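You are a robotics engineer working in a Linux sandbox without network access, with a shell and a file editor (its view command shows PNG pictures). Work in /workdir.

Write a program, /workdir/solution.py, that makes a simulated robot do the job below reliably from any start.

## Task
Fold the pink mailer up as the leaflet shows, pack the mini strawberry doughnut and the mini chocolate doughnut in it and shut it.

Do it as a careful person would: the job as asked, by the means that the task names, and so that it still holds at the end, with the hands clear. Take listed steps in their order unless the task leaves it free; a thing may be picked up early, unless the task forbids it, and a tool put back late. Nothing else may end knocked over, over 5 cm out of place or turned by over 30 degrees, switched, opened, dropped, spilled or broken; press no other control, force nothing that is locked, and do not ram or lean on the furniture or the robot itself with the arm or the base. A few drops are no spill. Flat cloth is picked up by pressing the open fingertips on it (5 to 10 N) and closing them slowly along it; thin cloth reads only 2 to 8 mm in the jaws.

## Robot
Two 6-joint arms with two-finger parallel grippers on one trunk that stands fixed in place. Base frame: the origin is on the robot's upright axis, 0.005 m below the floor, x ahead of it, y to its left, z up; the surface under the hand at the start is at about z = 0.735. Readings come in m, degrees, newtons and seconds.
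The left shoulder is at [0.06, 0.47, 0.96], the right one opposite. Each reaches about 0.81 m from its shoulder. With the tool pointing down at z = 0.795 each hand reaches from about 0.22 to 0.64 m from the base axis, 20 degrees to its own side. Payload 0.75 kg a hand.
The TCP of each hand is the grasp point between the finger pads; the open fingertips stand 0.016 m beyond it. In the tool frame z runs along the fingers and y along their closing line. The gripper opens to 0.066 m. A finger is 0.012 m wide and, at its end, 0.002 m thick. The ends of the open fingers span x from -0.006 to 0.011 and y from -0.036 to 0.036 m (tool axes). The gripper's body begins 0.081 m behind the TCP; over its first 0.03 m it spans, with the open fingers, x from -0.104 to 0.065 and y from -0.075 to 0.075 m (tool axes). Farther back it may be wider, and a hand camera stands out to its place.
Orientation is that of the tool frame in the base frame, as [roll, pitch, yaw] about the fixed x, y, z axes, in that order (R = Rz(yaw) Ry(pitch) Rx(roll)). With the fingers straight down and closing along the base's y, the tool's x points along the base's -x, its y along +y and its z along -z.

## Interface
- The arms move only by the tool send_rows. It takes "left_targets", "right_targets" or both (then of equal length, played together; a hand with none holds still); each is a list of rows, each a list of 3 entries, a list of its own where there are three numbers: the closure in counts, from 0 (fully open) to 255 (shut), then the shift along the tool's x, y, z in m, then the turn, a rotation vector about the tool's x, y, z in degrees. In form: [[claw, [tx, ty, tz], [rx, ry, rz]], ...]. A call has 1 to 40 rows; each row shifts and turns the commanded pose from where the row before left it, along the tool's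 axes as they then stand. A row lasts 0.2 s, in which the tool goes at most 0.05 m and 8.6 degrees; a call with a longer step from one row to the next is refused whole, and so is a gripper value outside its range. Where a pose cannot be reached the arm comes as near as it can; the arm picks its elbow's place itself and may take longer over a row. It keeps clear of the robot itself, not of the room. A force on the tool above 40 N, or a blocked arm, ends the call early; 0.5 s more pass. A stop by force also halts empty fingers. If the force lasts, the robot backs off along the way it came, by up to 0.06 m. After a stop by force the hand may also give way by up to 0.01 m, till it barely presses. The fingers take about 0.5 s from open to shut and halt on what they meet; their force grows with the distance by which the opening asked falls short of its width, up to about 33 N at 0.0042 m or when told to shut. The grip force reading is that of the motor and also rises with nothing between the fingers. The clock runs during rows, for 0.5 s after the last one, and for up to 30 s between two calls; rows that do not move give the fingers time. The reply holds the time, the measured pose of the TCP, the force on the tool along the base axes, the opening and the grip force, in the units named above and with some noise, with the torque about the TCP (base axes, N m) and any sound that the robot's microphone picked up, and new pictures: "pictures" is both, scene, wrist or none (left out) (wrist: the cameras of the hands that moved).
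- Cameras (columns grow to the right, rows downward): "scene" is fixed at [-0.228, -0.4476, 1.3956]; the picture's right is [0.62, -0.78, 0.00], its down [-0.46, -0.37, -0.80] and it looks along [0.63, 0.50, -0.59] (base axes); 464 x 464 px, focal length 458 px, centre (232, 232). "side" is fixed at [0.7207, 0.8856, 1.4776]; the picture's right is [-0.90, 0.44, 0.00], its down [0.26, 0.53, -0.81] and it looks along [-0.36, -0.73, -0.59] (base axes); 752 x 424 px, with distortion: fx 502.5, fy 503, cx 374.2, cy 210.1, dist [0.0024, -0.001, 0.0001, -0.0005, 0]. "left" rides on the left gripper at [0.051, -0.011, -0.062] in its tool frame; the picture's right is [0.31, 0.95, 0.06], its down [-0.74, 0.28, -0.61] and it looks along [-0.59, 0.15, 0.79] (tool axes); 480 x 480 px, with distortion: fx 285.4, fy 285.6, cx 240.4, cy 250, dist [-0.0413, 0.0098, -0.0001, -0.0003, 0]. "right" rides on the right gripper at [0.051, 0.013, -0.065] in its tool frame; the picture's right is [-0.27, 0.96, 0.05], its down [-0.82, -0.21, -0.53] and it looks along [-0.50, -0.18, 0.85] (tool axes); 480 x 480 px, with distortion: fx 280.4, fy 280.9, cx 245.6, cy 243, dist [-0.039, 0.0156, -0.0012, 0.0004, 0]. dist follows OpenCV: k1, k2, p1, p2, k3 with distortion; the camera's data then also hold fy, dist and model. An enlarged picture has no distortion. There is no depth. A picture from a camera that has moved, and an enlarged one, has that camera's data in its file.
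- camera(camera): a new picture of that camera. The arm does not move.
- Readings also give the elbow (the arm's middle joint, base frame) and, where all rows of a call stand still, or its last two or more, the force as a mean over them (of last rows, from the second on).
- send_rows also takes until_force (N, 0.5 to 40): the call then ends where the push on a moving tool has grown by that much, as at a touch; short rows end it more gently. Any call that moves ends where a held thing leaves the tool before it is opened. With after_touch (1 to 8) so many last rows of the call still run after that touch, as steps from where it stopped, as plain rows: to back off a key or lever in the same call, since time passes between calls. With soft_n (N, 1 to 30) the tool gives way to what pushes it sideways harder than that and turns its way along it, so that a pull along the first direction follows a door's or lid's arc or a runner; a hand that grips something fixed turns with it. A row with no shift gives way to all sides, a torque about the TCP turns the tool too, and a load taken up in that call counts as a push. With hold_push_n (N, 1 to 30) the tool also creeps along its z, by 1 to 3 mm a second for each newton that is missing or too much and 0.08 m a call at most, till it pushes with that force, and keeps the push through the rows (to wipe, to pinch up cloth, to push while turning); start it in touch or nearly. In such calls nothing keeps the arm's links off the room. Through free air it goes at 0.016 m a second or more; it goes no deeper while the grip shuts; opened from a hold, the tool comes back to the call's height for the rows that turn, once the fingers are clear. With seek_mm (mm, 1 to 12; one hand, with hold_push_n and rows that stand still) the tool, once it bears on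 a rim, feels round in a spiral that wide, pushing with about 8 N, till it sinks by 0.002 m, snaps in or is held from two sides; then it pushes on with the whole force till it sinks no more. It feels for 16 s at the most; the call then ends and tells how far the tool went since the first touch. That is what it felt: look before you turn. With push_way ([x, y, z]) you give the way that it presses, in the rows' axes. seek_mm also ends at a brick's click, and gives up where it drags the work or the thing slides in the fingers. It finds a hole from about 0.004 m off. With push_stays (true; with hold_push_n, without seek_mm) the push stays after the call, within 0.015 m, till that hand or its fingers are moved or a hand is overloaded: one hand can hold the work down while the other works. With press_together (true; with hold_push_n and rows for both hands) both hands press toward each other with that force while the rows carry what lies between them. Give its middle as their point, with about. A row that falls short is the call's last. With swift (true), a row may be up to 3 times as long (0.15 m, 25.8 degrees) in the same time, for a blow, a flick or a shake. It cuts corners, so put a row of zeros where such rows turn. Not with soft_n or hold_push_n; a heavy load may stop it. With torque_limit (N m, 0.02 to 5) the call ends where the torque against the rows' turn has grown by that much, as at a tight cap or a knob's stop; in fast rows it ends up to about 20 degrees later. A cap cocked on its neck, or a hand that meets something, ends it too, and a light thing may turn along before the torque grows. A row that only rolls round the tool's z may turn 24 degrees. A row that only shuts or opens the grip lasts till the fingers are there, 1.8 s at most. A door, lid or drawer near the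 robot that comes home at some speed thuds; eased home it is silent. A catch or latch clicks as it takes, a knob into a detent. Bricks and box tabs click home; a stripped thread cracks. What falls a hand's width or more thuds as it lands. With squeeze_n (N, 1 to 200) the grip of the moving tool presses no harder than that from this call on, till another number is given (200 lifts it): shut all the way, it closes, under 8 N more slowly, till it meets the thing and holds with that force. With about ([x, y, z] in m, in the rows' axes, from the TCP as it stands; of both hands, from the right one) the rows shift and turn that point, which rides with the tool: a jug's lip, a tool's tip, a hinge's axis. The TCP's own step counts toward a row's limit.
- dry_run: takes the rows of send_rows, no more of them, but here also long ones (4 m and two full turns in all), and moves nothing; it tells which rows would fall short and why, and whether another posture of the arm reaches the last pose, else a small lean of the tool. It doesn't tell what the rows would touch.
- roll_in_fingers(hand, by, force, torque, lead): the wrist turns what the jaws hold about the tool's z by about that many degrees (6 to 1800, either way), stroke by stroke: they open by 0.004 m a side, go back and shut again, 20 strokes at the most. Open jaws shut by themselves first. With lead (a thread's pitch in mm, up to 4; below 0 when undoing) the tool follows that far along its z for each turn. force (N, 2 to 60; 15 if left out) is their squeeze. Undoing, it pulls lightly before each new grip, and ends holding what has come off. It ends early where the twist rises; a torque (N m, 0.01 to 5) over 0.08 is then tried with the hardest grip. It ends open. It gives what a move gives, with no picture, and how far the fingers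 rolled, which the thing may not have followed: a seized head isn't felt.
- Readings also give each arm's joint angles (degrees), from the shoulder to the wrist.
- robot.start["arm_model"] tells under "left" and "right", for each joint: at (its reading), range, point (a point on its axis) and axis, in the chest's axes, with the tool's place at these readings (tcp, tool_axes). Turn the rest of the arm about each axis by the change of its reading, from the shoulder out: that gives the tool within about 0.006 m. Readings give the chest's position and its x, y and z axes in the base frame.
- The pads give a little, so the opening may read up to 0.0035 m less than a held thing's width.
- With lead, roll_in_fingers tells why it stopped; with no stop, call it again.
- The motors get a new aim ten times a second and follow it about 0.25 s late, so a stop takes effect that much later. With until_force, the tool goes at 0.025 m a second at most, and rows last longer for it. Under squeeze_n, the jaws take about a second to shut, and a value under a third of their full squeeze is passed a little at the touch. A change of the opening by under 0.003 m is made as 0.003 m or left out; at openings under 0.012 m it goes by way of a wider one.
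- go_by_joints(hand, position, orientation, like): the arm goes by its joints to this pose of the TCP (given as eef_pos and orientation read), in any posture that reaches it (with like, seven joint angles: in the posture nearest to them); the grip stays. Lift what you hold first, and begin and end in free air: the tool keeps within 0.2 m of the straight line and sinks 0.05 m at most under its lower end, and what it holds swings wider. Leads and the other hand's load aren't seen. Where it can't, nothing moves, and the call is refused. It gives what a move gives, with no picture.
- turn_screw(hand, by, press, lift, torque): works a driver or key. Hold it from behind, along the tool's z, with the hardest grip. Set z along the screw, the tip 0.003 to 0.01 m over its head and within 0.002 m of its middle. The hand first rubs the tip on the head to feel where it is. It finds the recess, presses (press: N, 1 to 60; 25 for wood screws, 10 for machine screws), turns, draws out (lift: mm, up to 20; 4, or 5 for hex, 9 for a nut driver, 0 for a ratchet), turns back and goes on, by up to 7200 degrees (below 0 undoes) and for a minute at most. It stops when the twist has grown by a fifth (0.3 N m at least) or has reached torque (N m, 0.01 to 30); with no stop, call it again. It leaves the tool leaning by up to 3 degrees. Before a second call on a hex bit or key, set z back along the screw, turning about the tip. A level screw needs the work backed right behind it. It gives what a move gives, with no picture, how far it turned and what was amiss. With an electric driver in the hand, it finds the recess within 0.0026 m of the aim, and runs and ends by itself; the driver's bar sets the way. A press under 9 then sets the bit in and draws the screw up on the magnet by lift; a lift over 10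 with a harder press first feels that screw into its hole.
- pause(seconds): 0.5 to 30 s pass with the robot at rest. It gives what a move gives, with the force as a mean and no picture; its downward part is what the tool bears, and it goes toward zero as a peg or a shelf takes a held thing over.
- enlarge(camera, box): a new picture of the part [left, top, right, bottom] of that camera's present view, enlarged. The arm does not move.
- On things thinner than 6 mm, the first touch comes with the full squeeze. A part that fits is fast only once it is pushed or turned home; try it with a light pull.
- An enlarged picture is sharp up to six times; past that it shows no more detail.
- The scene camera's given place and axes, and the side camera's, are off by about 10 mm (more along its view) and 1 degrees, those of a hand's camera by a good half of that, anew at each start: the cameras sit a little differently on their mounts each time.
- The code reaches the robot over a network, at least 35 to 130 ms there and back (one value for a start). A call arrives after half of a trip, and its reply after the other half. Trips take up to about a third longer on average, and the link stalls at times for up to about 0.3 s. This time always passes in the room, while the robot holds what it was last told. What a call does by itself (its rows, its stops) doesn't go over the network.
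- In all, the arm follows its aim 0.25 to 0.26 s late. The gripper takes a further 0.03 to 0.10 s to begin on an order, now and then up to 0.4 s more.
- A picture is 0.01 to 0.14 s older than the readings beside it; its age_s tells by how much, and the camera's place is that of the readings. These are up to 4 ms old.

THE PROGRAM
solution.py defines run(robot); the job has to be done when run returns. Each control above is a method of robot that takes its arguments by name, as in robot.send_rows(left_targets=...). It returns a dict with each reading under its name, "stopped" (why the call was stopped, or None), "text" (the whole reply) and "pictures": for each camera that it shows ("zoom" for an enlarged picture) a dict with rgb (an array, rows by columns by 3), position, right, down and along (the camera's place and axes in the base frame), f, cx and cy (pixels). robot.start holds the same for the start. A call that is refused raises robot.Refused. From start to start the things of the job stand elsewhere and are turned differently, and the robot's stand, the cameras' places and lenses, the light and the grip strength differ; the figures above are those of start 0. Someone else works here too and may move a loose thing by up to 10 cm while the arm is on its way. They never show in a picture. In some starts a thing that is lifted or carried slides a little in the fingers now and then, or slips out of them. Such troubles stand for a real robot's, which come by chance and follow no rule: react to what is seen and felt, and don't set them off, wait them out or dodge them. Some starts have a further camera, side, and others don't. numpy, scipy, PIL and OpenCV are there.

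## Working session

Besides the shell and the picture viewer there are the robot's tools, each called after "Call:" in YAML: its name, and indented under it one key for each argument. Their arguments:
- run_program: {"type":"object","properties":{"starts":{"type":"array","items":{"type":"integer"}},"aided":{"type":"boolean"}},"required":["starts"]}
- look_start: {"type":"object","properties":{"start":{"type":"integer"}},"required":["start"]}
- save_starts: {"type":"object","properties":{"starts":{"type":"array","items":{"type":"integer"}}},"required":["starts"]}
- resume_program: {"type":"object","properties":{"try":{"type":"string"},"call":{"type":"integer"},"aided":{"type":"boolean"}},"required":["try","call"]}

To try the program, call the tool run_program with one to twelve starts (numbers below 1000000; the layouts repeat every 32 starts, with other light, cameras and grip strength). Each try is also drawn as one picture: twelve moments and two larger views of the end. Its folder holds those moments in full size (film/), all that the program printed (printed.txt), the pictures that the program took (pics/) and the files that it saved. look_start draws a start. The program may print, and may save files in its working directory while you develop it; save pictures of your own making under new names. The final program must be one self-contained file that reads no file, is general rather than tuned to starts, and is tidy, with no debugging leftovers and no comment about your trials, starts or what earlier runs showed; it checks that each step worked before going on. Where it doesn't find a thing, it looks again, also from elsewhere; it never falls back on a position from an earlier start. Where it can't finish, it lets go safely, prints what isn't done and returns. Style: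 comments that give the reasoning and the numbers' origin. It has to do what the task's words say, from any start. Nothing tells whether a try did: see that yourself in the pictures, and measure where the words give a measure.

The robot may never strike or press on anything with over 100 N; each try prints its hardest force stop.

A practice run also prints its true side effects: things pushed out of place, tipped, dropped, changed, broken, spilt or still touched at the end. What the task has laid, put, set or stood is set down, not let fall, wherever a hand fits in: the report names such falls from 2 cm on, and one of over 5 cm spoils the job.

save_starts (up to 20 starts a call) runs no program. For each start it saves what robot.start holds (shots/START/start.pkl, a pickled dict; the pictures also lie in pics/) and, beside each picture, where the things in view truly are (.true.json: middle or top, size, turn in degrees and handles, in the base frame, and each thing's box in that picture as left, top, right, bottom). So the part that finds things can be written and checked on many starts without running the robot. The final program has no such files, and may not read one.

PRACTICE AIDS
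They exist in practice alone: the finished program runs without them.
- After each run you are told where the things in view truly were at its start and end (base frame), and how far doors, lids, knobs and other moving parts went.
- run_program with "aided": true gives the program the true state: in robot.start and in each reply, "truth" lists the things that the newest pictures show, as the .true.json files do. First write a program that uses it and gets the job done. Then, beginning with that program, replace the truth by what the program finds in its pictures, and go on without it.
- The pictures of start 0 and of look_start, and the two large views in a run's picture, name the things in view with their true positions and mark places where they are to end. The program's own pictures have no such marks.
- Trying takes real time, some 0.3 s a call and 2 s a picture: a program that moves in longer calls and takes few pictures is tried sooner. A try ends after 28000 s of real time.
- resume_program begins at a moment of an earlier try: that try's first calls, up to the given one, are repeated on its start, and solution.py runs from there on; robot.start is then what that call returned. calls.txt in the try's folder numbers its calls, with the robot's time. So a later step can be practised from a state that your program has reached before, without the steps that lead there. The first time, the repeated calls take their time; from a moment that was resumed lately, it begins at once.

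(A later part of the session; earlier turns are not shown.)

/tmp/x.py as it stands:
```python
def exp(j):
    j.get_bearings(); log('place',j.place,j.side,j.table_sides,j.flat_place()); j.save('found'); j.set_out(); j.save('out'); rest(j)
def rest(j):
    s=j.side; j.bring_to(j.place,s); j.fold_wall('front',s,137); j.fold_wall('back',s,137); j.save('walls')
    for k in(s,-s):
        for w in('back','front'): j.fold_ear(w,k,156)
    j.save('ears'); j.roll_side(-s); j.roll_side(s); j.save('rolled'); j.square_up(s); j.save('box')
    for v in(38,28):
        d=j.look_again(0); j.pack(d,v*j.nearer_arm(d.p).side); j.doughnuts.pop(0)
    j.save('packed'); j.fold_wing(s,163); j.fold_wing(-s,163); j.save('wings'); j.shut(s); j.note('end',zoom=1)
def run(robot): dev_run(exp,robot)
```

```bash
cd /workdir && cat src/g_job.py
```

```text
# ---------------------------------------------------------------- the job
# Every move is written for the mailer's left side: "near" is the hand on that side, "far" the other.

UPRIGHT_LID = 12  # leaning more, the lid gives way under the hand that is to fold its flap in
WALL_SENSE = {"back": 1, "front": -1}
HOLDS = ((-20, -30, aim(90, 55, -90)), (-20, -10, aim(90, 75, -90, -20)), (-20, -10, aim(115, 80, -90, -22)),
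         (-10, 10, aim(65, 85, -90, -22)), (-20, -35, aim(70, 45, -90)))


def wall_grip(wall, angle, press=2.0):
    """A grip on a wall from the side, over its flat ear, with the hand 28 degrees up in the wall's plane."""
    sense, fold = WALL_SENSE[wall], crease(wall, angle)
    return To(fold((sense * (FLOOR_U + 58), 76.5 + 2.5 * sense, CARD / 2)),
              fold.r @ aim(-90 - 28 * sense, 0, -90 * sense), 0, -press * Z)


def scoop(wall, angle, v=88, z=0):
    """The lower finger of the open hand under a wall; the hand rolls with the wall as far as the table lets it."""
    sense, fold = WALL_SENSE[wall], crease(wall, angle)
    azimuth = -90 if wall == "back" else np.interp(angle, (0, 30, 68), (-117, -115, -90))
    r = aim(azimuth, np.interp(angle, (0, 45, 90), (28, 20, 22)), sense * (0.65 * angle - 90))
    return To(fold((sense * (FLOOR_U + 55), v, z)), r, OPEN, fold.r @ Z * min(angle / 8, 2.6), sense)


def over_ear(wall):
    return To((WALL_SENSE[wall] * 80, 150, 70), aim(-90, 85, -90), 30, finger=1)


def floor_hold(far, wall):
    """Where the shut fingertips press the floor while a wall is raised."""
    for u, v, r in HOLDS if wall == "back" else [(0, -10, aim(90, 70, -90))]:
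        way = To(vec(u, v, CARD + 5 * abs(r[2, 0]) + 1.5 * abs(r[2, 1])), r, 0)
        if all(far.can(way.moved(z * Z)) for z in range(-8, 91, 14)):
            return way
    raise Trouble("there is no room to hold the blank down")


def sliding_track(hand, places):
    """Waypoints on one spot of the blank, on the hand's own side, as the blank goes through the places."""
    turns = aim(-70, 75, -90), aim(-75, 55, -90), aim(-90, 85, -90, -22), aim(-110, 70, -90, -22)
    for (u, v), r in product(((20, 190), (20, 130), (80, 110), (165, 105)), turns):
        track = [To(hand.from_base(frame_at(place) * Pose((u, hand.arm.side * v, CARD + 1))).p, r, 0) for place in places]
        if all(hand.can(way) and hand.can(way.back(90)) for way in track):
            return track
    raise Trouble("the blank is out of reach")


def fits_round(hand, way):
    """Whether the open hand can come down round a doughnut to this waypoint."""
    way = way._replace(width=OPEN)
    return all(hand.can(way.moved(z * Z)) for z in (0, 66)) and all(hand.gap(way.moved(z * Z)) > 6 for z in (18, 66))


def lid_pose(back, lid):
    return crease("back", back) * crease("lid", lid)


class Job(Bench):

    def grip(self, hand, way, what):
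        """Shuts the jaws on the card; they read 1.7 mm or more on it and 0 beside it."""
        hand.move(way, dwell=0.8)
        if hand.width() < 0.8:
            raise Trouble(f"the grip on the {what} missed")

    def slide_to(self, place):
        """Slides the flat blank over the table under two fingertips, far enough apart to turn it."""
        start = self.mailer.place
        places = np.linspace(start, place, 2 + int(np.abs(place - start) @ (1, 1, 0, 2.5) / 6))
        hands = [self.hand_at(arm, vec(0, 0, place[2])) for arm in self.rig.arms.values()]
        tracks = [sliding_track(hand, places) for hand in hands]
        for hand, (first, *_) in zip(hands, tracks):
            self.approach(hand, first.moved(70 * Z))
            hand.move(first.moved(12 * Z), pace=15)
            hand.move(first, To(force=-5 * Z), pace=3)
        self.rig.play({hand.arm: hand.path(track, pace=30) for hand, track in zip(hands, tracks)})
        self.note('slid', *hands)
        self.mailer.place = place.copy()
        for hand in hands:
            hand.shift(20 * Z)
        for hand in hands:
            self.withdraw(hand)
        self.see()

    # ------------------------------------------------------------ front and back wall

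    def hold_floor(self, far, wall):
        way = floor_hold(far, wall)
        self.approach(far, way.moved(85 * Z))
        far.move(way.moved(15 * Z), pace=15)
        far.move(way, To(force=-14 * Z), pace=3)
        self.see_unmoved()

    def lift_ear(self, near, wall, push):
        """Presses a pad on the ear's edge and takes it up by friction; it springs back to about 20 degrees."""
        start, edge = over_ear(wall), vec(WALL_SENSE[wall] * 80, EAR_END, 0)
        bite, arc = edge - 2 * Y, [crease((wall + " ear", 1), angle) for angle in range(7, 64, 7)]
        self.approach(near, start)
        near.move(start._replace(p=edge + (0, 8, 8)))
        near.move(To(edge + 5 * Y, force=-2 * Z, finger=1), To(edge + Y, finger=1),
                  To(bite, force=(0, -push, -2), finger=1), To(), To(),
                  *[To(fold(bite), force=fold.r @ Y * -push, finger=1) for fold in arc], pace=12)
        near.shift((0, 25, 12))
        self.withdraw(near)

    def scoop_wall(self, wall, side):
        """Raises a flat wall: a finger slides under its lifted ear, takes the wall up, and the jaws shut on it."""
        near, far = self.hands(side)
        ear = wall + " ear", side
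        self.hold_floor(far, wall)
        for push in (5, 6.5, 8):
            if self.mailer.angles[ear] < 12:
                self.lift_ear(near, wall, push)
                self.mailer.angles[ear] = 18
                self.see(ear)
        if self.mailer.angles[ear] < 12:
            raise Trouble(f"the {wall} wall's ear does not come up")
        self.approach(near, scoop(wall, 0, 145, 40).back(70), flipped=True)
        near.move(scoop(wall, 0, 145, 15), pace=15)
        near.move(scoop(wall, 0, 142, 6), scoop(wall, 0, 93, 2.5), *[scoop(wall, a) for a in (10, 20, 30)], pace=4.5)
        grip, top = wall_grip(wall, 68), scoop(wall, 68)
        near.move(scoop(wall, 45), scoop(wall, 58), *[top._replace(p=grip.p, r=grip.r, width=w) for w in (OPEN, 8)])
        self.mailer.angles.update({wall: 68, ear: 0})
        self.grip(near, grip, wall + " wall")
        self.note('gripped', near, far)
        far.shift(20 * Z)
        self.withdraw(far)
        self.note('free', near)

    def take_wall(self, wall, side):
        """Ends with the near hand gripping the wall."""
        near, angle = self.hands(side)[0], self.mailer.angles[wall]
        if angle < 25:
            self.scoop_wall(wall, side)
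        else:
            grip = wall_grip(wall, max(angle, 50))
            self.approach(near, grip.back(110, 60), flipped=True)
            near.move(grip.back(0, 60))
            self.grip(near, grip, wall + " wall")
        return near

    def turn_wall(self, near, wall, angle, press=2.0, dwell=0.0):
        start, self.mailer.angles[wall] = max(self.mailer.angles[wall], 50), angle
        near.move(*[wall_grip(wall, a, p) for a, p in np.linspace((start, 2), (angle, press), 9)[1:]], dwell=dwell)

    def bring_to(self, place, side, peak):
        """Raises the back wall and drags the blank by it.

        The wall is left at about 50 degrees: steeper, the lid is in the hand's way at the front wall,
        and below 40 its weight tips the blank over.
        """
        near = self.take_wall("back", side)
        self.turn_wall(near, "back", peak)
        self.note('up', near)
        for self.mailer.place in np.linspace(self.mailer.place, place, 4)[1:]:
            near.move(wall_grip("back", peak))
        self.note('dragged', near)
        self.turn_wall(near, "back", 54, press=0)
        self.note('down', near)
        self.withdraw(near, 40)
        self.see("back")

    def fold_wall(self, wall, side, peak):
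        """A crease keeps a little over half of its fold, and more the longer it is held."""
        near = self.take_wall(wall, side)
        self.turn_wall(near, wall, peak, dwell=6)
        self.note('peak', near)
        self.turn_wall(near, wall, 80 if wall == "front" else 64, press=0)
        self.note('down', near)
        self.withdraw(near, 40)
        self.see(wall)

    # ------------------------------------------------------------ ears and side walls

    def hold_front(self, side, across=False):
        """The far hand sets the front wall upright, brings the box back to its place by it and presses it down.

        It grips at its own end of the wall, lying lower once it has to pass a folded wing, or `across` at the other.
        """
        def grip(angle):
            return To(crease("front", angle)((-FLOOR_U - height, v, CARD / 2)), aim(90, dip, 0, 2), 0)

        angles = self.mailer.angles
        beside = (58, -44, 44) if angles["wing", -side] > 45 else (52, -48, 55)
        height, v, dip = (54, 60, 62) if across else beside
        near, far = self.hands(side)
        if far.arm in self.at_work:
            return
        if near.arm in self.at_work:
            self.withdraw(near, 40)
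            self.see()
        way = grip(angles["front"])
        self.approach(far, way.back(110, 36))
        angles["front"] = 90 if max(angles["outer", 1], angles["outer", -1]) > 45 else 88
        upright = grip(angles["front"])
        far.move(way.back(0, 36), upright.back(0, 24), pace=12)
        self.grip(far, upright, "front wall")
        self.mailer.place = self.place.copy()
        far.move(upright, To(force=-10 * Z), pace=3)
        self.see_unmoved()

    def push_round(self, near, pusher, peak):
        """Folds a standing ear or wing with the shut fingertips; pusher(angle, push) gives their pose."""
        near.move(pusher(0, 0), *[pusher(angle, 1) for angle in np.linspace(10, peak, 13)], pace=6, dwell=5)
        near.move(*[pusher(angle, push) for angle, push in np.linspace((peak, 1), (90, 0), 5)])
        self.withdraw(near)

    def fold_ear(self, wall, side, peak):
        def pusher(angle, push, reach=35, gap=0):
            fold = crease(wall, self.mailer.angles[wall]) * crease((wall + " ear", 1), angle)
            return To(fold((sense * (FLOOR_U + 14), EAR_V + reach, -tip_radius(angle) - gap)),
                      aim(-90 + sense * max(5 + angle / 10, -13 * sense), 38, -90 * sense), 0, fold.r @ Z * 1.6 * push)

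        near, sense = self.hands(side)[0], WALL_SENSE[wall]
        self.hold_front(side)
        outside = pusher(0, 0, 70, 12)
        self.approach(near, outside.moved((0, 70, 70)), flipped=True)
        near.move(outside, pusher(0, 0, 50, 10), pusher(0, 0, 35, 8), pace=15)
        self.mailer.angles[wall + " ear", side] = 90
        self.push_round(near, pusher, peak)
        self.see((wall + " ear", side), "back")

    def roll_side(self, side):
        """Stands a side wall up, rolls it over the ears and drives its tab into the slot."""
        def under(outer, roll, along, dip, width, push):
            top = min(0.85 * roll, 105)
            fold = crease(("outer", 1), outer) * crease(("top", 1), top) * crease(("inner", 1), roll - top)
            return To(fold((-10, INNER_V + along, -1)), aim(-90, dip, -90, 5), width, fold.r @ Z * push, -1)

        near, far = self.hands(side)
        self.hold_front(side)
        # The holding hand tips the box by 5 degrees, so that the fingertips get under the flap's end.
        self.approach(near, To((-10, 262, 110), aim(-90, 48, -90), 0))
        near.move(To((-10, 258, 20)), pace=20)
        held = far.pose()
        tipped = Pose((0, -FLOOR_V, 6), turn(X, 5)) * Pose(FLOOR_V * Y) * held
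        far.move(To(force=NO_FORCE), To(tipped.p, tipped.r), pace=3)
        near.move(To((-10, 255, 4)), To((-10, 218, 4)))
        far.move(To(held.p, held.r), To(force=-10 * Z), pace=3)
        # One finger pushes the flap up and over while the other passes above it, into the box.
        near.move(*[under(*pose) for pose in (
            (20, 10, 42, 35, 0, 0), (45, 14, 40, 25, 0, 0), (70, 16, 40, 20, 66, 1), (90, 20, 40, 20, 66, 1),
            (90, 45, 40, 25, 66, 2), (90, 70, 40, 35, 66, 2), (90, 95, 40, 45, 64, 2))])
        near.move(*[under(*pose) for pose in (
            (90, 112, 42, 55, 58, 2), (90, 130, 46, 68, 50, 2), (90, 145, 52, 82, 44, 2), (90, 156, 60, 92, 38, 2))],
                  pace=4)
        self.note('rolled', near)
        # The double wall is pinched at its foot; tilting the pinch shears the inner wall down into the slot.
        near.move(To((-10, 95, 12), aim(-90, 92, -90, 5), 34, NO_FORCE, 1), pace=3)
        near.move(*[To((-10, 95, 13), width=width, finger=1) for width in (28, 24, 20, 16, 12, 9)], dwell=0.4)
        near.move(To(width=0), dwell=1)
        self.note('pinch', near)
        near.move(To(r=aim(-90, 104, -90, 5), force=-6 * Z), dwell=1)
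        self.note('tilt', near)
        near.move(To(r=aim(-90, 92, -90, 5), width=26, force=NO_FORCE), dwell=0.6)
        near.shift(-20 * near.pose().r[:, 2])
        self.mailer.angles.update({("outer", side): 88, ("top", side): 82, ("inner", side): 99})
        self.withdraw(near)
        self.withdraw(far, 40)
        self.see(("outer", side), ("inner", side))

    def press_strip(self, side, seat=False):
        """Presses on a side wall's top with both fingertips.

        On its inner edge that seats the tab; farther out it holds the box and leaves room for the wing.
        """
        hand, r = self.hands(side)[0], aim(-90, 25, 180)
        u, v, width = (-2, 83, 46) if seat else (-14, 87, 38)
        self.approach(hand, To((u, 150, 120), r, width))
        hand.move(To((u, v, 94)), pace=15)
        hand.move(To((u, v, 78.5)), To(force=-14 * Z), pace=3, dwell=3 * seat)
        hand.check_place()
        return hand

    def square_up(self, side, push):
        """Pushes the back wall upright, where the friction of its ears keeps it.

        At 77 degrees the ears' corners have to be forced under the side walls' tops, so
        the far hand pushes back just as hard from right across the box.
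        """
        def pusher(angle, push, gap=0):
            return To(crease("back", angle)((FLOOR_U + 60, 78, -5 - gap)), aim(-110, 22, -90), 0, push * vec(-1, 0, -0.1))

        def squeeze(angle, push):
            self.rig.play({near.arm: near.path([pusher(angle, push)] + 8 * [To()], 20),
                           far.arm: far.path([To(force=(push, 0, -10))], 20)})

        near, far = self.hands(side)
        self.hold_front(side, across=True)
        start = self.mailer.angles["back"]
        outside = pusher(start, 0, 8)
        self.approach(near, outside.moved((34, 85, 52)), flipped=True)
        near.move(outside, pace=15)
        near.move(pusher(start, 0), pusher(78, 1.5), pace=4)
        for stage in ((79, push / 2), (81, push), (90, push), (90, 2)):
            squeeze(*stage)
            self.note('squared', near, far)
        self.mailer.angles["back"] = 88
        near.shift(10 * X)
        self.withdraw(near)
        self.withdraw(far, 40)
        self.see("back")

    def seat_tabs(self, side):
        """Presses both side walls' tops level."""
        near, far = self.hands(side)
        self.press_strip(side, seat=True)
        self.see()
        self.press_strip(-side, seat=True)
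        self.note('seated', near, far)
        self.mailer.angles.update({(name, s): 90 for name in ("outer", "top", "inner") for s in (1, -1)})
        for hand in (far, near):
            hand.shift(20 * Z)
            self.withdraw(hand)
        self.see()

    # ------------------------------------------------------------ doughnuts

    def grasps(self, doughnut, leans):
        """Hands and orientations for taking a doughnut by two flat sides of its pack, the best first."""
        own = self.nearer_arm(doughnut.p)
        grasps = ((self.hand_at(arm, doughnut.p),
                   turn(Z, (arm.side * doughnut.yaw + 45) % 90 + quarter + askew) @ aim(-90, 90, 90, lean))
                  for arm, askew, lean, quarter in product((own, self.rig.arms[-own.side]), (0, 9, -9, 18, -18),
                                                           leans, (-45, 45, 135, 225)))
        return [(hand, r) for hand, r in grasps if fits_round(hand, To(4 * Z, r))]

    def pick(self, doughnut, hand, r):
        """Takes a doughnut, more lightly than the 7 N that dent it."""
        self.approach(hand, To(70 * Z, r, OPEN))
        seen = self.doughnut_under(hand, doughnut.p)
        if not seen or np.linalg.norm(seen.p - doughnut.p) > 8:
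            raise Trouble("a doughnut has been moved")
        hand.move(To(4 * Z), pace=6)
        hand.move(To(width=0), dwell=2, squeeze_n=4.5)
        self.note('picked', hand)
        hand.arm.loaded = True
        self.check_held(hand)

    def check_held(self, hand):
        """The pack is 51 mm wide between its flat sides, and 65 mm or more between its corners."""
        if not 40 < hand.width() < 59:
            raise Trouble("a doughnut has been missed or has slipped")

    def set_down(self, hand):
        self.check_held(hand)
        hand.arm.loaded = False
        self.withdraw(hand, min(OPEN, hand.width() + 9))

    def carry(self, doughnut, choices):
        """Takes a doughnut 14 mm over the table by the first of the choices (hand, grasp, goal) that has a free way."""
        for hand, r, goal in islice(choices, 8):
            lane = hand.lane(To(18 * Z, r), goal)
            if lane:
                self.pick(doughnut, hand, r)
                hand.move(lane[0], pace=5)
                hand.move(*lane[1:], pace=13)
                self.check_held(hand)
                return hand
        return None

    def put_aside(self, doughnut, spots):
        """Brings a doughnut to the first of the spots that a hand can bring it to."""
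        grasps = self.grasps(doughnut, (0, 15, -15, 28, -28, 40, -40))
        choices = ((hand, r, To(hand.from_base(Pose(spot)).p + 18 * Z, turn(Z, yaw) @ r))
                   for spot, (hand, r), yaw in product(spots, grasps, (0, 30, -30, 60, -60)))
        hand = self.carry(doughnut, ((hand, r, way) for hand, r, way in choices if fits_round(hand, way.moved(-14 * Z))))
        if not hand:
            raise Trouble("there is no room within reach to put a doughnut aside")
        hand.shift(-14 * Z, pace=5)
        self.check_held(hand)
        tip = hand.arm.tip(hand.arm.now.q)
        self.doughnuts.append(Doughnut(tip.p - 4 * Z, np.degrees(np.arctan2(tip.r[1, 1], tip.r[0, 1]))))
        self.set_down(hand)

    def pack(self, doughnut, v):
        """Lays a doughnut in the box, if a hand can bring it there as it lies.

        The hand leans off the lid, and toward the middle as far as its tapering fingers need.
        """
        def beside_box(hand):
            pose = hand.from_base(self.hands(hand.arm.side)[0].to_base(vec(-15, 155, 18), aim(-90, 90, 90, 15)))
            return To(pose.p, pose.r)

        hand = self.carry(doughnut, ((hand, r, beside_box(hand)) for hand, r in self.grasps(doughnut, [15])))
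        if not hand:
            return False
        hand, v = self.hands(hand.arm.side)[0], hand.arm.side * v
        tilt = 0.8 * (v - np.clip(v, -24, 24))
        hand.move(To((-15, 135, 88)), To((-15, 100, 88)), To((-1, v, 88), aim(-90, 90 + tilt, 90, 15)), To(),
                  *[To((-1, v, CARD + 0.35 * abs(tilt) + z)) for z in (22, 14, 8, 4)], pace=15)
        self.note('in', hand)
        self.set_down(hand)
        self.see()
        return True

    def shove(self, v, goal):
        """Pushes a doughnut that lies at v along the box's floor, with the shut fingertips.

        Next to a side wall they have to lean out, and get down no farther than to its shoulder.
        """
        hand = self.box_hand()
        v, goal = hand.arm.side * vec(v, goal)
        start = np.clip(v + np.copysign(33, v - goal), -82, 82)
        tilt, z = 0.8 * (start - np.clip(start, -56, 56)), np.interp(abs(start - v), (22, 33), (24, 18))
        self.approach(hand, To((-15, start, 115), aim(-90, 90 + tilt, 90, 15), 0))
        hand.move(To((-4, start, 88)), To((-4, start, 40)), pace=10)
        hand.move(To((-4, start, z)), To((-4, goal + np.copysign(25, v - goal), z)), pace=3)
        self.withdraw(hand)
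        self.see()

    # ------------------------------------------------------------ lid

    def fold_wing(self, side, peak):
        def pusher(angle, push, reach=42, gap=0):
            fold = lid * crease(("wing", 1), angle)
            return To(fold((168, WING_V + reach, -tip_radius(angle) - gap)), aim(-85 + angle / 10, 15, -90), 0,
                      fold.r @ Z * 1.7 * push)

        near, far = self.hands(side)
        angles = self.mailer.angles
        # The far hand grips across the crease between lid and flap, which makes the two one stiff board.
        lid = lid_pose(angles["back"], angles["lid"])
        grip = To(lid((197, -60, CARD / 2)), lid.r @ aim(140, 0, 90), 0)
        self.approach(far, grip.back(110, 40), flipped=True)
        far.move(grip.back(0, 40), pace=12)
        self.grip(far, grip._replace(force=-4 * Z), "lid")
        self.see_unmoved()
        lid = lid_pose(angles["back"], angles["lid"])
        self.approach(near, pusher(0, 0, 130, 14))
        near.move(pusher(0, 0, 70, 12), pusher(0, 0, 42, 10), pace=15)
        angles["wing", side] = 95
        self.push_round(near, pusher, peak)
        self.withdraw(far, 40)
        self.see(("wing", side))

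    def fold_flap(self, side):
        """Turns the tuck flap by its edge as far as the finger has room before the wing."""
        def clamp(lid, flap):
            fold = lid_pose(angles["back"], lid) * crease("flap", flap)
            return To(fold((FLAP_U + 28, 70, CARD / 2)), fold.r @ aim(-80, 0, 90), 0)

        near, far = self.hands(side)
        self.hold_front(side)
        angles = self.mailer.angles
        start, peak, rest = (angles["lid"], angles["flap"]), (6, 104), (3, 62)
        self.approach(near, clamp(*start).back(120, 40))
        near.move(clamp(*start).back(0, 40), pace=12)
        self.grip(near, clamp(*start), "tuck flap")
        if start[0] > UPRIGHT_LID:  # a lid that has been half shut is bent as far the other way to stand again
            near.move(*[clamp(lid, start[1]) for lid in np.linspace(start[0], max(-start[0], -24), 8)[1:]], dwell=5)
            start = 0, start[1]
        near.move(*[clamp(*stage) for stage in np.linspace(start, peak, 8)], dwell=5)
        self.note('flap', near, far)
        near.move(*[clamp(*stage) for stage in np.linspace(peak, rest, 4)[1:]])
        angles["lid"], angles["flap"] = rest
        self.withdraw(near, 20)
        self.withdraw(far, 30)
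        self.see("flap")

    def shut_lid(self, side):
        """Pinches lid and flap together from outside, leads the flap into the box and presses the lid home.

        The flap passes the front wall from 111 degrees on, and meets the edges of the wings at 115.
        """
        def pinch(lid, flap, tighter=0, push=0, gap=0):
            fold = lid_pose(angles["back"], lid)
            on_lid, on_flap = fold((FLAP_U - 31, 15, 0)), (fold * crease("flap", flap))((FLAP_U + 31, 15, 0))
            r = (fold * crease("flap", flap / 2)).r @ aim(-90, -35)
            return To((on_lid + on_flap) / 2 + (5 + gap) * r[:, 0], r, np.linalg.norm(on_flap - on_lid) - tighter,
                      -push * Z)

        def lead(*stages, **options):
            near.move(*[pinch(*stage) for pair in zip(stages, stages[1:]) for stage in np.linspace(*pair, 7)[1:]],
                      **options)
            angles.update(lid=stages[-1][0], flap=90)
            self.note('lead', near, zoom=[('scene',)])

        near, angles = self.hands(side)[0], self.mailer.angles
        start = angles["lid"], angles["flap"], 0, 0
        self.approach(near, pinch(*start, gap=15).moved((0, 40, 50)))
        near.move(pinch(*start, gap=12), pace=15)
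        bent, folded, tucked, shut = (18, 75, 0, 3), (25, 115, 9, 3), (62, 115, 10, 3), (91, 30, 0, 8)
        near.move(pinch(*start), pace=4)
        lead(start, bent, folded, squeeze_n=10, dwell=1)
        lead(folded, tucked)
        if not near.in_place():  # the flap stands on the front wall
            lead(tucked, (30, 115, 16, 3), (62, 115, 16, 3))
        near.check_place()
        lead(tucked, (64, 85, 0, 3), (78, 45, 0, 4))
        lead((78, 45, 0, 4), shut, dwell=6)
        near.shift(25 * Z)
        self.withdraw(near)
        self.see("lid", "flap")


def tip_radius(angle):
    """From the middle of the shut fingertips to a panel that has turned about them: they are 10 by 2.6 mm."""
    return 5 * abs(np.cos(np.radians(angle))) + 1.3 * np.sin(np.radians(angle))
```

```bash
cd /workdir && cat src/h_plan.py; cat dev/x.py
```

```text
# ---------------------------------------------------------------- the order of the work

WORK_X = (354, 360, 366)  # from here on the hands clear the robot's plate, by how the arms err
# The hands' farthest points toward the leaflet, in the mailer's frame, when the walls are worked from the left.
ELBOW_ROOM = np.array([(221, 146, 70), (270, 275, 140), (229, 276, 101), (230, 368, 160), (197, 400, 125),
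                       (163, -380, 156), (166, -271, 55), (168, -334, 125)], float)
NEAR_PLATE = scoop("front", 10), scoop("front", 30), wall_grip("front", 68)
BLANK_DISTANCE = cv2.distanceTransform(np.pad(CHART < 0, 100, constant_values=1).astype(np.uint8), cv2.DIST_L2, 5)


def near_blank(points, places, gap):
    """Whether points are that near the flat blank at any of the places."""
    return np.any([sample(BLANK_DISTANCE, frame_at(place).inverse()(points)[:, 1::-1] + 400, outside=1e3) < gap
                   for place in places], axis=0)


def widened(test, points):
    """The test for points that may be 9 mm off, as a doughnut is when it has been put down."""
    return np.any([test(points + 9 * way) for way in (X, -X, Y, -Y)], axis=0)


class Plan(Job):
    """Chooses where to work, and goes through the steps, each until it is seen to be done."""

    def __init__(self, robot):
        super().__init__(robot)
        self.packed = []

    def achieve(self, what, done, act, *arguments, tries=3):
        for _ in range(tries):
            if done():
                return
            try:
                act(*arguments)
            except Trouble as trouble:
                print("Trying again:", trouble)
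                self.let_go()
                self.see(*[name for name, angle in self.mailer.angles.items() if angle > 10])
        if not done():
            raise Trouble("it is not so that " + what)

    def fold(self, name, least, act, *arguments):
        self.achieve(f"the crease {name} is folded", lambda: self.mailer.angles[name] > least, act, *arguments)

    def let_go(self):
        """Frees the hands, last the one that holds the work down; a doughnut is lowered first."""
        for arm in sorted(self.at_work, key=lambda arm: np.linalg.norm(arm.now.force)):
            hand = self.hands(arm.side)[0]
            holds, arm.loaded = arm.loaded and hand.width() > 40, False
            if holds:
                hand.shift((8 - hand.pose().p[2]) * Z, pace=5)
            self.withdraw(hand, np.clip(hand.width() + 10, 25, OPEN) if hand.width() > 0.8 else None)

    # ------------------------------------------------------------ making room

    def get_bearings(self):
        for stations in (SURVEY, SURVEY, WIDER_SURVEY + SURVEY):
            try:
                self.doughnuts = self.find_doughnuts(2, self.find_and_calibrate(stations))
                return
            except Trouble as trouble:
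                print("Looking again:", trouble)
        raise Trouble("the things of the job are not found")

    def choose_place(self):
        """Keeps the hands off leaflet and plate, and moves the blank and the doughnuts no more than that needs."""
        def cost(choice):
            self.place, self.side = choice
            room = leaflet_gap(self.rig.leaflet, frame_at(self.place)(ELBOW_ROOM * (1, self.side, 1))).min()
            parking = sum(min(self.parking(d, self.in_the_way)[1], default=1000) for d in self.doughnuts)
            hand = Hand(self.rig, self.rig.arms[self.side], lambda: frame_at(self.place), self.side)
            cramped = sum(not hand.can(way.moved(-spare * X), True) for way in NEAR_PLATE for spare in (-4, 0, 3))
            brink = self.rig.on_table(self.place[:3] + [215 * Y, -215 * Y]).min()
            return (40 * max(20 - room, 0) + 80 * cramped + 5 * max(45 - brink, 0)
                    + parking + abs(self.place[1] - y) + self.place[1]**2 / 60)

        _, y, z, _ = self.mailer.place
        places = [vec(*xy, z, 0) for xy in product(WORK_X, range(-45, 46, 15))]
        self.place, self.side = min(product(places, (1, -1)), key=cost)

    def flat_place(self):
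        """The work place, drawn back as far as the flat lid needs to stay off the leaflet."""
        place = self.place.copy()
        place[0] = np.clip(self.mailer.place[0], 260, 310)
        while place[0] > 230 and leaflet_gap(self.rig.leaflet, frame_at(place)(EDGE_POINT)).min() < 15:
            place[0] -= 5
        return place

    def lies_at(self, place, slack):
        return bool(np.all(np.abs(self.mailer.place - place) < slack * vec(8, 20, 1, 3)))

    def in_the_way(self, points):
        """Whether a doughnut there would be met by the blank or a low hand: their swept areas, widened by 35 mm."""
        def within(place, u_to, v_from, v_to):
            u, v, _ = frame_at(place).inverse()(points).T
            return (u < u_to) & (self.side * v > v_from) & (self.side * v < v_to)

        met = within(self.place, 65, -420, 420) | within(self.place, 122, -348, 348) | within(self.place, 208, 40, 262)
        if self.mailer.angles["back"] < 25:
            flat = self.flat_place()
            met |= near_blank(points, [flat], 35) | within(flat, 170, 0, 312)
        return met

    def parking(self, doughnut, blocked):
        """The free spots of the table, and for each a cost: the way there, and more if it is far out or needed later."""
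        spots = table_grid((440, 0, doughnut.p[2]), (180, 520), 10).reshape(-1, 3)
        far = np.linalg.norm((spots - self.nearer_arm(doughnut.p).shoulder)[:, :2], axis=1)
        free = (self.rig.on_table(spots) > 45) & (leaflet_gap(self.rig.leaflet, spots) > 42)
        free &= ~widened(blocked, spots) & (far < 700)
        for other in self.doughnuts:
            free &= (np.linalg.norm(spots - other.p, axis=1) > 100) | (other is doughnut)
        cost = np.linalg.norm(spots - doughnut.p, axis=1) + 2 * np.maximum(far - 570, 0)
        return spots[free], (cost + 300 * widened(self.in_the_way, spots))[free]

    def look_again(self, index):
        """Takes a doughnut off the list and gives it as it lies now; it may have been moved."""
        doughnut = self.look_at_doughnut(self.doughnuts.pop(index).p)
        if not doughnut:
            raise Trouble("a doughnut is not where it was")
        return doughnut

    def one_is_lost(self):
        return len(self.doughnuts) + len(self.packed) != 2

    def move_doughnut(self, doughnut, spots, costs):
        self.put_aside(doughnut, spots[np.argsort(costs)[:60]])
        self.doughnuts.append(self.look_again(-1))
        self.watch(self.nearer_arm(self.doughnuts[-1].p))

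    def clear_the_way(self, blocked):
        def troublesome():
            return [i for i, doughnut in enumerate(self.doughnuts) if blocked(doughnut.p[None])[0]]

        def move_one():
            if self.one_is_lost():
                self.doughnuts = self.find_doughnuts(2)
            else:
                doughnut = self.look_again(troublesome()[0])
                self.move_doughnut(doughnut, *self.parking(doughnut, blocked))

        self.achieve("the doughnuts are out of the way", lambda: not (self.one_is_lost() or troublesome()),
                     move_one, tries=9)

    def set_out(self):
        def slide():
            sweep = np.linspace(self.mailer.place, flat, 8)
            self.clear_the_way(lambda points: near_blank(points, sweep, 35))
            self.see_unmoved()
            self.slide_to(flat)

        self.see()
        self.choose_place()
        flat = self.flat_place()
        self.achieve("the blank lies square before the robot", lambda: self.lies_at(flat, 2), slide, tries=5)
        if self.sightings < 12:  # the blank lay too far from one arm to calibrate it for the folding
            self.get_bearings()
            self.place[2] = self.mailer.place[2]
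        self.clear_the_way(self.in_the_way)
        self.see()

    # ------------------------------------------------------------ the leaflet's steps

    def raise_walls(self):
        self.achieve("the blank is at the work place", lambda: self.mailer.angles["back"] > 43 and self.lies_at(self.place, 1),
                     self.bring_to, self.place, self.side, 101, tries=4)
        self.fold("front", 66, self.fold_wall, "front", self.side, 137)
        self.fold("back", 58, self.fold_wall, "back", self.side, 137)

    def fold_ears(self):
        for side, wall in product((self.side, -self.side), ("back", "front")):
            self.fold((wall + " ear", side), 80, self.fold_ear, wall, side, 156)

    def roll_sides(self):
        angles = self.mailer.angles
        for side in (-self.side, self.side):
            self.achieve("a side wall is locked",
                         lambda: angles["outer", side] > 72 and angles["top", side] + angles["inner", side] > 160,
                         self.roll_side, side)

    def finish_box(self):
        pushes = iter((7, 10, 13))
        self.fold("back", 84, lambda: self.square_up(self.side, next(pushes)))
        self.seat_tabs(self.side)

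    def pack_doughnuts(self):
        """The two lie 37 mm off the middle: a finger fits between them, and beyond 52 they are under the wings."""
        def taken():
            return [self.mailer.frame().inverse()(doughnut.p)[1] for doughnut in self.packed]

        def astray():
            return [v for v in taken() if abs(v) > 52 or (abs(v) < 25 and self.doughnuts)]

        def pack_one():
            if self.one_is_lost():
                self.packed = self.look_inside()
                self.doughnuts = self.find_doughnuts(2 - len(self.packed))
            elif astray():
                self.shove(astray()[0], np.copysign(40, astray()[0]))
                self.packed = self.look_inside()
            else:
                bring(self.look_again(0))

        def bring(doughnut):
            side = self.nearer_arm(doughnut.p).side
            if self.pack(doughnut, np.copysign(37, -taken()[0] if self.packed else side)):
                self.packed = self.look_inside()
            else:
                spots, _ = self.parking(doughnut, lambda points: np.linalg.norm(points - self.place[:3], axis=1) < 210)
                handy = self.mailer.frame()((60, 270 * side, 0))
                self.move_doughnut(doughnut, spots, np.linalg.norm(spots - handy, axis=1))

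        self.achieve("both doughnuts are in the box", lambda: len(self.packed) == 2 and not astray(), pack_one, tries=16)

    def fold_wings(self):
        for side in (self.side, -self.side):
            self.fold(("wing", side), 89, self.fold_wing, side, 166)

    def close(self):
        def tuck():
            if angles["flap"] < 45 or angles["lid"] > UPRIGHT_LID:
                self.fold_flap(self.side)
            if angles["flap"] >= 45:
                self.shut_lid(self.side)

        angles = self.mailer.angles
        self.fold("lid", 78, tuck)


def run(robot):
    plan = Plan(robot)
    steps = [("finding the things", plan.get_bearings), ("making room", plan.set_out),
             ("raising the walls", plan.raise_walls), ("folding the ears", plan.fold_ears),
             ("rolling the side walls", plan.roll_sides), ("squaring the box", plan.finish_box),
             ("packing the doughnuts", plan.pack_doughnuts), ("folding the wings", plan.fold_wings),
             ("shutting the lid", plan.close)]
    try:
        while steps:
            steps[0][1]()
            del steps[0]
    except Trouble as trouble:
        print(f"Stopped: {trouble}. Not done: {', '.join(name for name, _ in steps)}.")
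        with suppress(Trouble):
            plan.let_go()
CHAIN=dict(found='get_bearings',out='set_out',walls='raise_walls',ears='fold_ears',rolls='roll_sides',box='finish_box',packed='pack_doughnuts',wings='fold_wings',end='close')
def chain(robot,state=None,until='end'):
    def exp(j):
        K=list(CHAIN)
        for k in K[K.index(state.split('/')[1])+1 if state else 0:K.index(until)+1]: getattr(j,CHAIN[k])(); j.save(k)
        j.note('end',zoom=1)
    dev_run(exp,robot,state)
```

```bash
cd /workdir && dev/lg 070 53 | cut -c1-200 | head -30; ls runs/070_start53 runs/070_start53/pics | head -70; cat dev/hooks.py
```

```text
PRINT Looking again: the flat blank is not found
PRINT Looking again: the flat blank is not found
PRINT Looking again: the flat blank is not found
get_bearings:1824 < exp:2199 Trouble('the things of the job are not found')
runs/070_start53:
cal_0024.pkl
cal_0048.pkl
cal_0090.pkl
calls.txt
film
film.png
log.txt
pics
printed.txt
solution.py

runs/070_start53/pics:
000_left.json
000_left.png
000_right.json
000_right.png
000_scene.json
000_scene.png
000_side.json
000_side.png
003_right.json
003_right.png
007_left.json
007_left.png
010_right.json
010_right.png
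014_left.json
014_left.png
017_right.json
017_right.png
021_left.json
021_left.png
024_right.json
024_right.png
028_left.json
028_left.png
032_left.json
032_left.png
035_right.json
035_right.png
039_left.json
039_left.png
042_right.json
042_right.png
046_left.json
046_left.png
049_right.json
049_right.png
053_left.json
053_left.png
056_right.json
056_right.png
060_left.json
060_left.png
064_right.json
064_right.png
067_left.json
067_left.png
071_right.json
071_right.png
075_left.json
075_left.png
078_right.json
078_right.png
082_left.json
082_left.png
086_right.json
086_right.png
089_left.json


# ================= DEV HOOKS
import pickle, traceback, copy
np.set_printoptions(suppress=True,linewidth=200,precision=1,legacy='1.25')
TN={'front wall':'front','back wall':'back','lid':'lid','tuck flap':'flap'}
for _a,_s in(('left',1),('right',-1)):
    for _c,_d in(('front ear','front ear'),('back ear','back ear'),('outer wall','outer'),('wall top','top'),('inner wall','inner'),('lid wing','wing')): TN[_a+' '+_c]=(_d,_s)
def short(k): return k if isinstance(k,str) else 'LR'[k[1]<0]+{'front ear':'fe','back ear':'be','outer':'o','top':'t','inner':'i','wing':'w'}[k[0]]
_out=[]
def log(*a):
    if not _out: _out.append(open('log.txt','w'))
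    print(*a,file=_out[0],flush=True)
def print(*a,**k):
    import builtins
    builtins.print(*a,**k) if k else log('PRINT',*a)
HBOX={'rail':((-27,23),(-75,75),(-127,-97)),'cam':((42,63),(-22,22),(-97,-77)),'brk':((-114,-62),(-25,25),(-160,-110)),'body':((-37,33),(-35,35),(-236,-127))}
def hand_cloud(w):
    P=[];N=[]
    for s in range(10,98,6):
        for a in(-1,0,1):
            for b in(-1,1):
                for t in(0,1): P.append((a*(5+.27*s),b*(w/2+t*min(2+.37*s,28)),-s)); N.append('fing%d'%s)
    for n,B in HBOX.items():
        g=np.stack(np.meshgrid(*[np.linspace(a,b,2+int(abs(b-a)/10)) for a,b in B]),-1).reshape(-1,3); P+=list(g); N+=[n]*len(g)
    return np.array(P,float),np.array(N)
def card_dist(m,P):
    out={}
    for n,T in m.panel_poses().items():
        L=T.inverse()(P); O=np.array(PANELS[n].outline,float); A=O[None]; D=np.roll(O,-1,0)[None]-A; d=L[:,None,:2]-A
        t=np.clip((d*D).sum(2)/(D*D).sum(2),0,1); e=np.linalg.norm(d-t[...,None]*D,axis=2).min(1)
        with np.errstate(all='ignore'): ins=(((d[...,1]<0)!=(d[...,1]<D[...,1]))&(d[...,0]<D[...,0]*d[...,1]/D[...,1])).sum(1)%2==1
        out[n]=np.hypot(e*~ins,L[:,2]-1.35)
    return out
class Proxy:
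    def __init__(s,robot,n=0): s.r=robot; s.n=n; s.start=robot.start; s.Refused=robot.Refused; s.T={}; s.fresh=set(); s.take(robot.start)
    def take(s,r):
        for t in r.get('truth') or []: s.T[t['name']]=t; s.fresh.add(t['name'])
    def __getattr__(s,k):
        f=getattr(s.r,k)
        def g(**kw):
            r=f(**kw); s.n+=1
            if k in('send_rows','go_by_joints'): s.fresh=set()
            if r.get('pictures'): s.take(r)
            ex=[l for l in r['text'].split('\n') if l and not l.startswith(('t:','left_','right_','chest','left joints','right joints','stops so far'))] if k=='send_rows' else []
            if ex: log('  >>#%d'%s.n,' / '.join(ex)[:200])
            return r
        return g
def true_state(px,m):
    T=px.T; b=T['pink mailer']; A=[(0,0)];B=[b['centre'][:2]]
    for n,k in TN.items():
        t=T.get('pink mailer '+n)
        if t and 'pink mailer '+n in px.fresh: m.angles[k]=t['now']
    z=Mailer((0,0,0,0)); z.angles=m.angles; PP=z.panel_poses(); A=[];B=[]
    for n,k in TN.items():
        if 'pink mailer '+n in px.fresh and (isinstance(k,str) or k[0] in('outer','top','inner')): A.append(PP[k]((*PANELS[k].pivot,1.35))[:2]); B.append(T['pink mailer '+n]['pivot'][:2])
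    if 'pink mailer' in px.fresh: A.append((0,0)); B.append(b['centre'][:2])
    A=np.array(A);B=np.array(B)*1e3; y0=b['yaw']+90
    x=least_squares(lambda x:np.r_[(A@turn(Z,x[2])[:2,:2].T+x[:2]-B).ravel(),(x[2]-y0)*('pink mailer' in px.fresh)],[*m.place[:2],y0]).x
    m.place[[0,1,3]]=x
def fmt(m,px=None,prev=None):
    return '(%.1f %.1f %.1f)'%tuple(m.place[[0,1,3]])+(' tilt%d'%px.T['pink mailer']['tilt'] if px and px.T['pink mailer']['tilt'] else '')+' '+' '.join('%s=%.0f'%(short(k),v) for k,v in m.angles.items() if abs(v-(prev[k] if prev else 0))>=1.5)
def cp(m): n=Mailer(m.place); n.angles=dict(m.angles); return n
def pack_view(v): return (v.arm.side,v.raw)
class Dev:
    """mixin: logs truth beside vision, saves views"""
    RESCUE=False; QUIET=False
    def mock(s): return s.rig.robot.mock
    def aided(s): return not s.mock() and bool(s.rig.robot.T)
    def truth(s):
        px=s.rig.robot
        if not hasattr(s,'tm'): s.tm=Mailer(s.mailer.place); s.shown=dict.fromkeys(PANELS,0.); s.gauge=None
        for c in s.fixed:
            if sum('pink' in n for n in px.fresh)<17: px.camera(camera=c)
        if sum('pink' in n for n in px.fresh)>=3: true_state(px,s.tm)
        if s.gauge is None: s.gauge=(s.mailer.place.copy(),s.tm.place.copy())
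        m=cp(s.tm); G=frame_at(s.gauge[0])*frame_at(s.gauge[1]).inverse(); m.place=vec(*G(m.place[:3]),m.place[3]+s.gauge[0][3]-s.gauge[1][3]); return m
    def note(s,tag,*hands,zoom=None):
        if s.mock(): return
        px=s.rig.robot; H=['e%s w%.1f'%((h.measured().p-h.pose().p).round(),h.width()) for h in hands]
        if not s.aided() or s.QUIET: return log(' %s#%d'%(tag,px.n),*H)
        m=s.truth(); log(' %s#%d'%(tag,px.n),*H,'|',fmt(m,px,s.shown))
        s.shown.update({k:v for k,v in m.angles.items() if abs(v-s.shown[k])>=1.5})
        if zoom: s.zoom(*([] if zoom==1 else zoom))
    def zoom(s,cams=('scene','side'),at=(0,0,60),hw=190):
        for cn in cams:
            if cn not in s.fixed or s.mock(): continue
            cam=s.fixed[cn]; d=s.mailer.frame()(at)/1e3-cam['position']; z=d@cam['along']
            c=np.array([d@cam['right']/z*cam['f']+cam['cx'],d@cam['down']/z*cam['f']+cam['cy']]); w=hw/1e3/z*cam['f']; H,W=cam['rgb'].shape[:2]
            s.rig.robot.enlarge(camera=cn,box=[max(0,c[0]-w),max(0,c[1]-w),min(W,c[0]+w),min(H,c[1]+w)])
    def picture(s,arm):
        r={**s.rig.reading,**s.rig.robot.camera(camera=arm.name)}; v=View(arm,r); s.taken.append((arm.side,r)); return v
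    def dump(s,kind,**kw):
        arms={k:dict(a.__dict__,now=tuple(a.now)) for k,a in s.rig.arms.items()}; L=s.rig.leaflet
        pickle.dump(dict(kw,arms=arms,views=s.taken,leaflet=L and L.__dict__,result=s.mailer and s.mailer.__dict__,at_work=[a.side for a in s.at_work]),open('%s_%04d.pkl'%(kind,s.rig.robot.n),'wb')); s.taken=[]
    def find_and_calibrate(s,*a):
        try: r=super().find_and_calibrate(*a)
        finally: s.dump('cal')
        L=s.rig.leaflet; log('cal',s.mailer.place,'leaflet',L and (L.p.round(),np.degrees(np.arctan2(L.r[1,0],L.r[0,0])).round()))
        if s.aided(): s.truth()
        return r
    def look_at_doughnut(s,near):
        d=super().look_at_doughnut(near); s.dump('nut',near=near,found=d and tuple(d)); log('nut',near[:2].round(),d and np.r_[d.p[:2],d.yaw].round()); return d
    def nut_truth(s):
        G=frame_at(s.gauge[0])*frame_at(s.gauge[1]).inverse(); px=s.rig.robot
        return [G((1e3*t['centre'][0],1e3*t['centre'][1],s.mailer.place[2])) for n,t in px.T.items() if 'dough' in n]
    def doughnut_under(s,hand,near):
        if s.mock(): return Doughnut(near,0)
        d=super().doughnut_under(hand,near); s.dump('under',near=near,found=d and tuple(d)); log('under',d and (d.p-near)[:2])
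        if s.aided() and s.RESCUE and min(np.linalg.norm(p-near) for p in s.nut_truth())<6: return Doughnut(near,0)
        return d
    def look_inside(s):
        if s.mock(): return s.packed+[Doughnut(s.mailer.frame()((0,s.last_v,0)),0)]
        r=super().look_inside(); F=s.mailer.frame().inverse(); T=[p for p in s.nut_truth() if (abs(F(p))[:2]<(47,90)).all()] if s.aided() else []
        s.dump('inside',found=[tuple(d) for d in r],nuts=T); log('inside',*[F(d.p)[:2].round() for d in r],'true',*[F(p)[:2].round() for p in T])
        return [Doughnut(p,0) for p in T] if s.aided() and s.RESCUE else r
    def shove(s,v,g): log('shove',v,g); super().shove(v,g)
    def pack(s,d,v): s.last_v=v; return super().pack(d,v)
    def choose_place(s):
        super().choose_place(); log('place',s.place[:2],'side',s.side,'table',s.rig.table_sides[0],'flat',s.flat_place()[0].round())
    def see(s,*unsure,**kw):
        if s.mock():
            for a in s.rig.arms.values():
                if a not in s.at_work: s.watch(a)
            return
        import sys; tag=sys._getframe(1+(sys._getframe(1).f_code.co_name=='see_unmoved')).f_code.co_name; px=s.rig.robot; prior=cp(s.mailer); s.taken=[]; err=None
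        try: super().see(*unsure,**kw)
        except Trouble as e: err=e
        t=s.truth() if s.aided() else None; fresh=[k for n,k in TN.items() if 'pink mailer '+n in px.fresh]
        s.dump('see',prior=prior.__dict__,unsure=unsure,kw=kw,truth=t and t.__dict__,fresh=fresh,tag=tag)
        if t:
            d=(s.mailer.place-t.place)[[0,1,3]]; da={k:s.mailer.angles[k]-t.angles[k] for k in fresh}
            log('%s#%d %.2f'%(tag,px.n,refit.share),fmt(t,px,s.shown),'ERR',d if abs(d).max()>1.2 else '',*['%s%+.0f'%(short(k),v) for k,v in da.items() if abs(v)>(4 if k[0] not in('top','inner') else 15)])
            s.shown.update({k:v for k,v in t.angles.items() if abs(v-s.shown[k])>=1.5})
            if s.RESCUE:
                if err or abs(d).max()>3: s.mailer.place[:]=t.place; log('  RESCUED')
                s.mailer.angles.update({k:t.angles[k] for k,v in da.items() if abs(v)>4}); return
        else: log('%s#%d %.2f'%(tag,px.n,refit.share),fmt(s.mailer,None,getattr(s,'shown',None)),*['%s=%.0f'%(short(k),s.mailer.angles[k]) for k in unsure if 0]); s.shown=dict(s.mailer.angles)
        if err: raise err
    def save(s,name):
        px=s.rig.robot
        if s.mock(): return
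        d=dict(s.__dict__,taken=[],at_work=[a.side for a in s.at_work]); d['rig']=({k:dict(a.__dict__,now=tuple(a.now)) for k,a in s.rig.arms.items()},s.rig.leaflet and s.rig.leaflet.__dict__); d['table_sides']=s.rig.table_sides
        for k in('mailer','tm'):
            if k in d: d[k]=d[k].__dict__
        for k in('doughnuts','packed'): d[k]=[tuple(x) for x in d[k]]
        pickle.dump((d,px.n,px.T),open(name+'.pkl','wb')); log('SAVED',name,px.n)
def make_job(robot,state=None):
    mock=type(robot).__name__=='Mock'; px=robot if mock else Proxy(robot); px.mock=mock
    s=type('J',(Dev,Plan),{})(px); s.taken=[]
    if state:
        d,px.n,px.T=pickle.load(open('/workdir/runs/'+state+'.pkl','rb')); px.fresh=set(); arms,L=d.pop('rig'); s.rig.leaflet=L and Pose(**L); s.rig.table_sides=d.pop('table_sides')
        for k,a in arms.items(): s.rig.arms[k].__dict__.update(a,now=Step(*a['now']))
        for k in('mailer','tm'):
            if k in d: m=Mailer((0,0,0,0)); m.__dict__.update(d[k]); d[k]=m
        for k in('doughnuts','packed'): d[k]=[Doughnut(*x) for x in d[k]]
        d['at_work']={s.rig.arms[k] for k in d['at_work']}; s.__dict__.update(d)
    else: s.fixed={k:v for k,v in robot.start['pictures'].items() if k in('scene','side')}
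    if not mock or not robot.check: return s
    play=s.rig.play; last={a:a.now.q for a in s.rig.arms.values()}
    def checked(paths,**kw):
        import sys
        f=sys._getframe(1); free=f.f_code.co_name!='move'
        while f.f_code.co_name in('move','travel','shift','checked_sync','approach','watch','withdraw','see'): f=f.f_back
        tag='%s:%d'%(f.f_code.co_name,f.f_lineno); bad={}
        def worst(k,v,info):
            if k not in bad or v<bad[k][0]: bad[k]=(v,info)
        for arm,path in paths.items():
            o=s.rig.arms[-arm.side]; ob=o.tip(o.now.q).inverse()
            for st in path[::-2]:
                P,N=hand_cloud(st.width); W=arm.tip(st.q)(P); z=W[:,2]-s.mailer.place[2]; z[:36]=99
                if z.min()<4: worst('table',z.min(),N[z.argmin()])
                d=np.maximum(W[:,0]-168,W[:,2]-833)
                if d.min()<15: worst('platform',d.min(),N[d.argmin()])
                if abs(st.q[4])<.2: worst('singular',abs(np.degrees(st.q[4])),'')
                k=P[:,2]<(-20 if free else -70); k&=free|~np.char.startswith(N,'fing')
                for n,d in card_dist(s.mailer,W[k]).items():
                    if d.min()<6 and (free or short(n) in('lid','flap','Lw','Rw')): worst('card',d.min(),short(n)+'/'+N[k][d.argmin()])
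                L=ob(W)
                for n,B in HBOX.items():
                    B=np.array(B); d=np.maximum(B[:,0]-L,L-B[:,1]).max(1)
                    if d.min()<8 and o not in paths: worst('hands',d.min(),N[d.argmin()]+'/'+n)
        for arm,path in paths.items(): last[arm]=path[-1].q
        for k,(v,i) in bad.items(): log('!!',tag,arm.name,k,'%.0f'%v,i)
        if not kw.pop('dry',0): return play(paths,**kw)
    s.rig.play=checked
    return s
def dev_run(fn,robot,state=None):
    try: fn(make_job(robot,state))
    except Exception as e: log(' < '.join('%s:%d'%(f.name,f.lineno) for f in traceback.extract_tb(e.__traceback__)[:0:-1]),repr(e))
```

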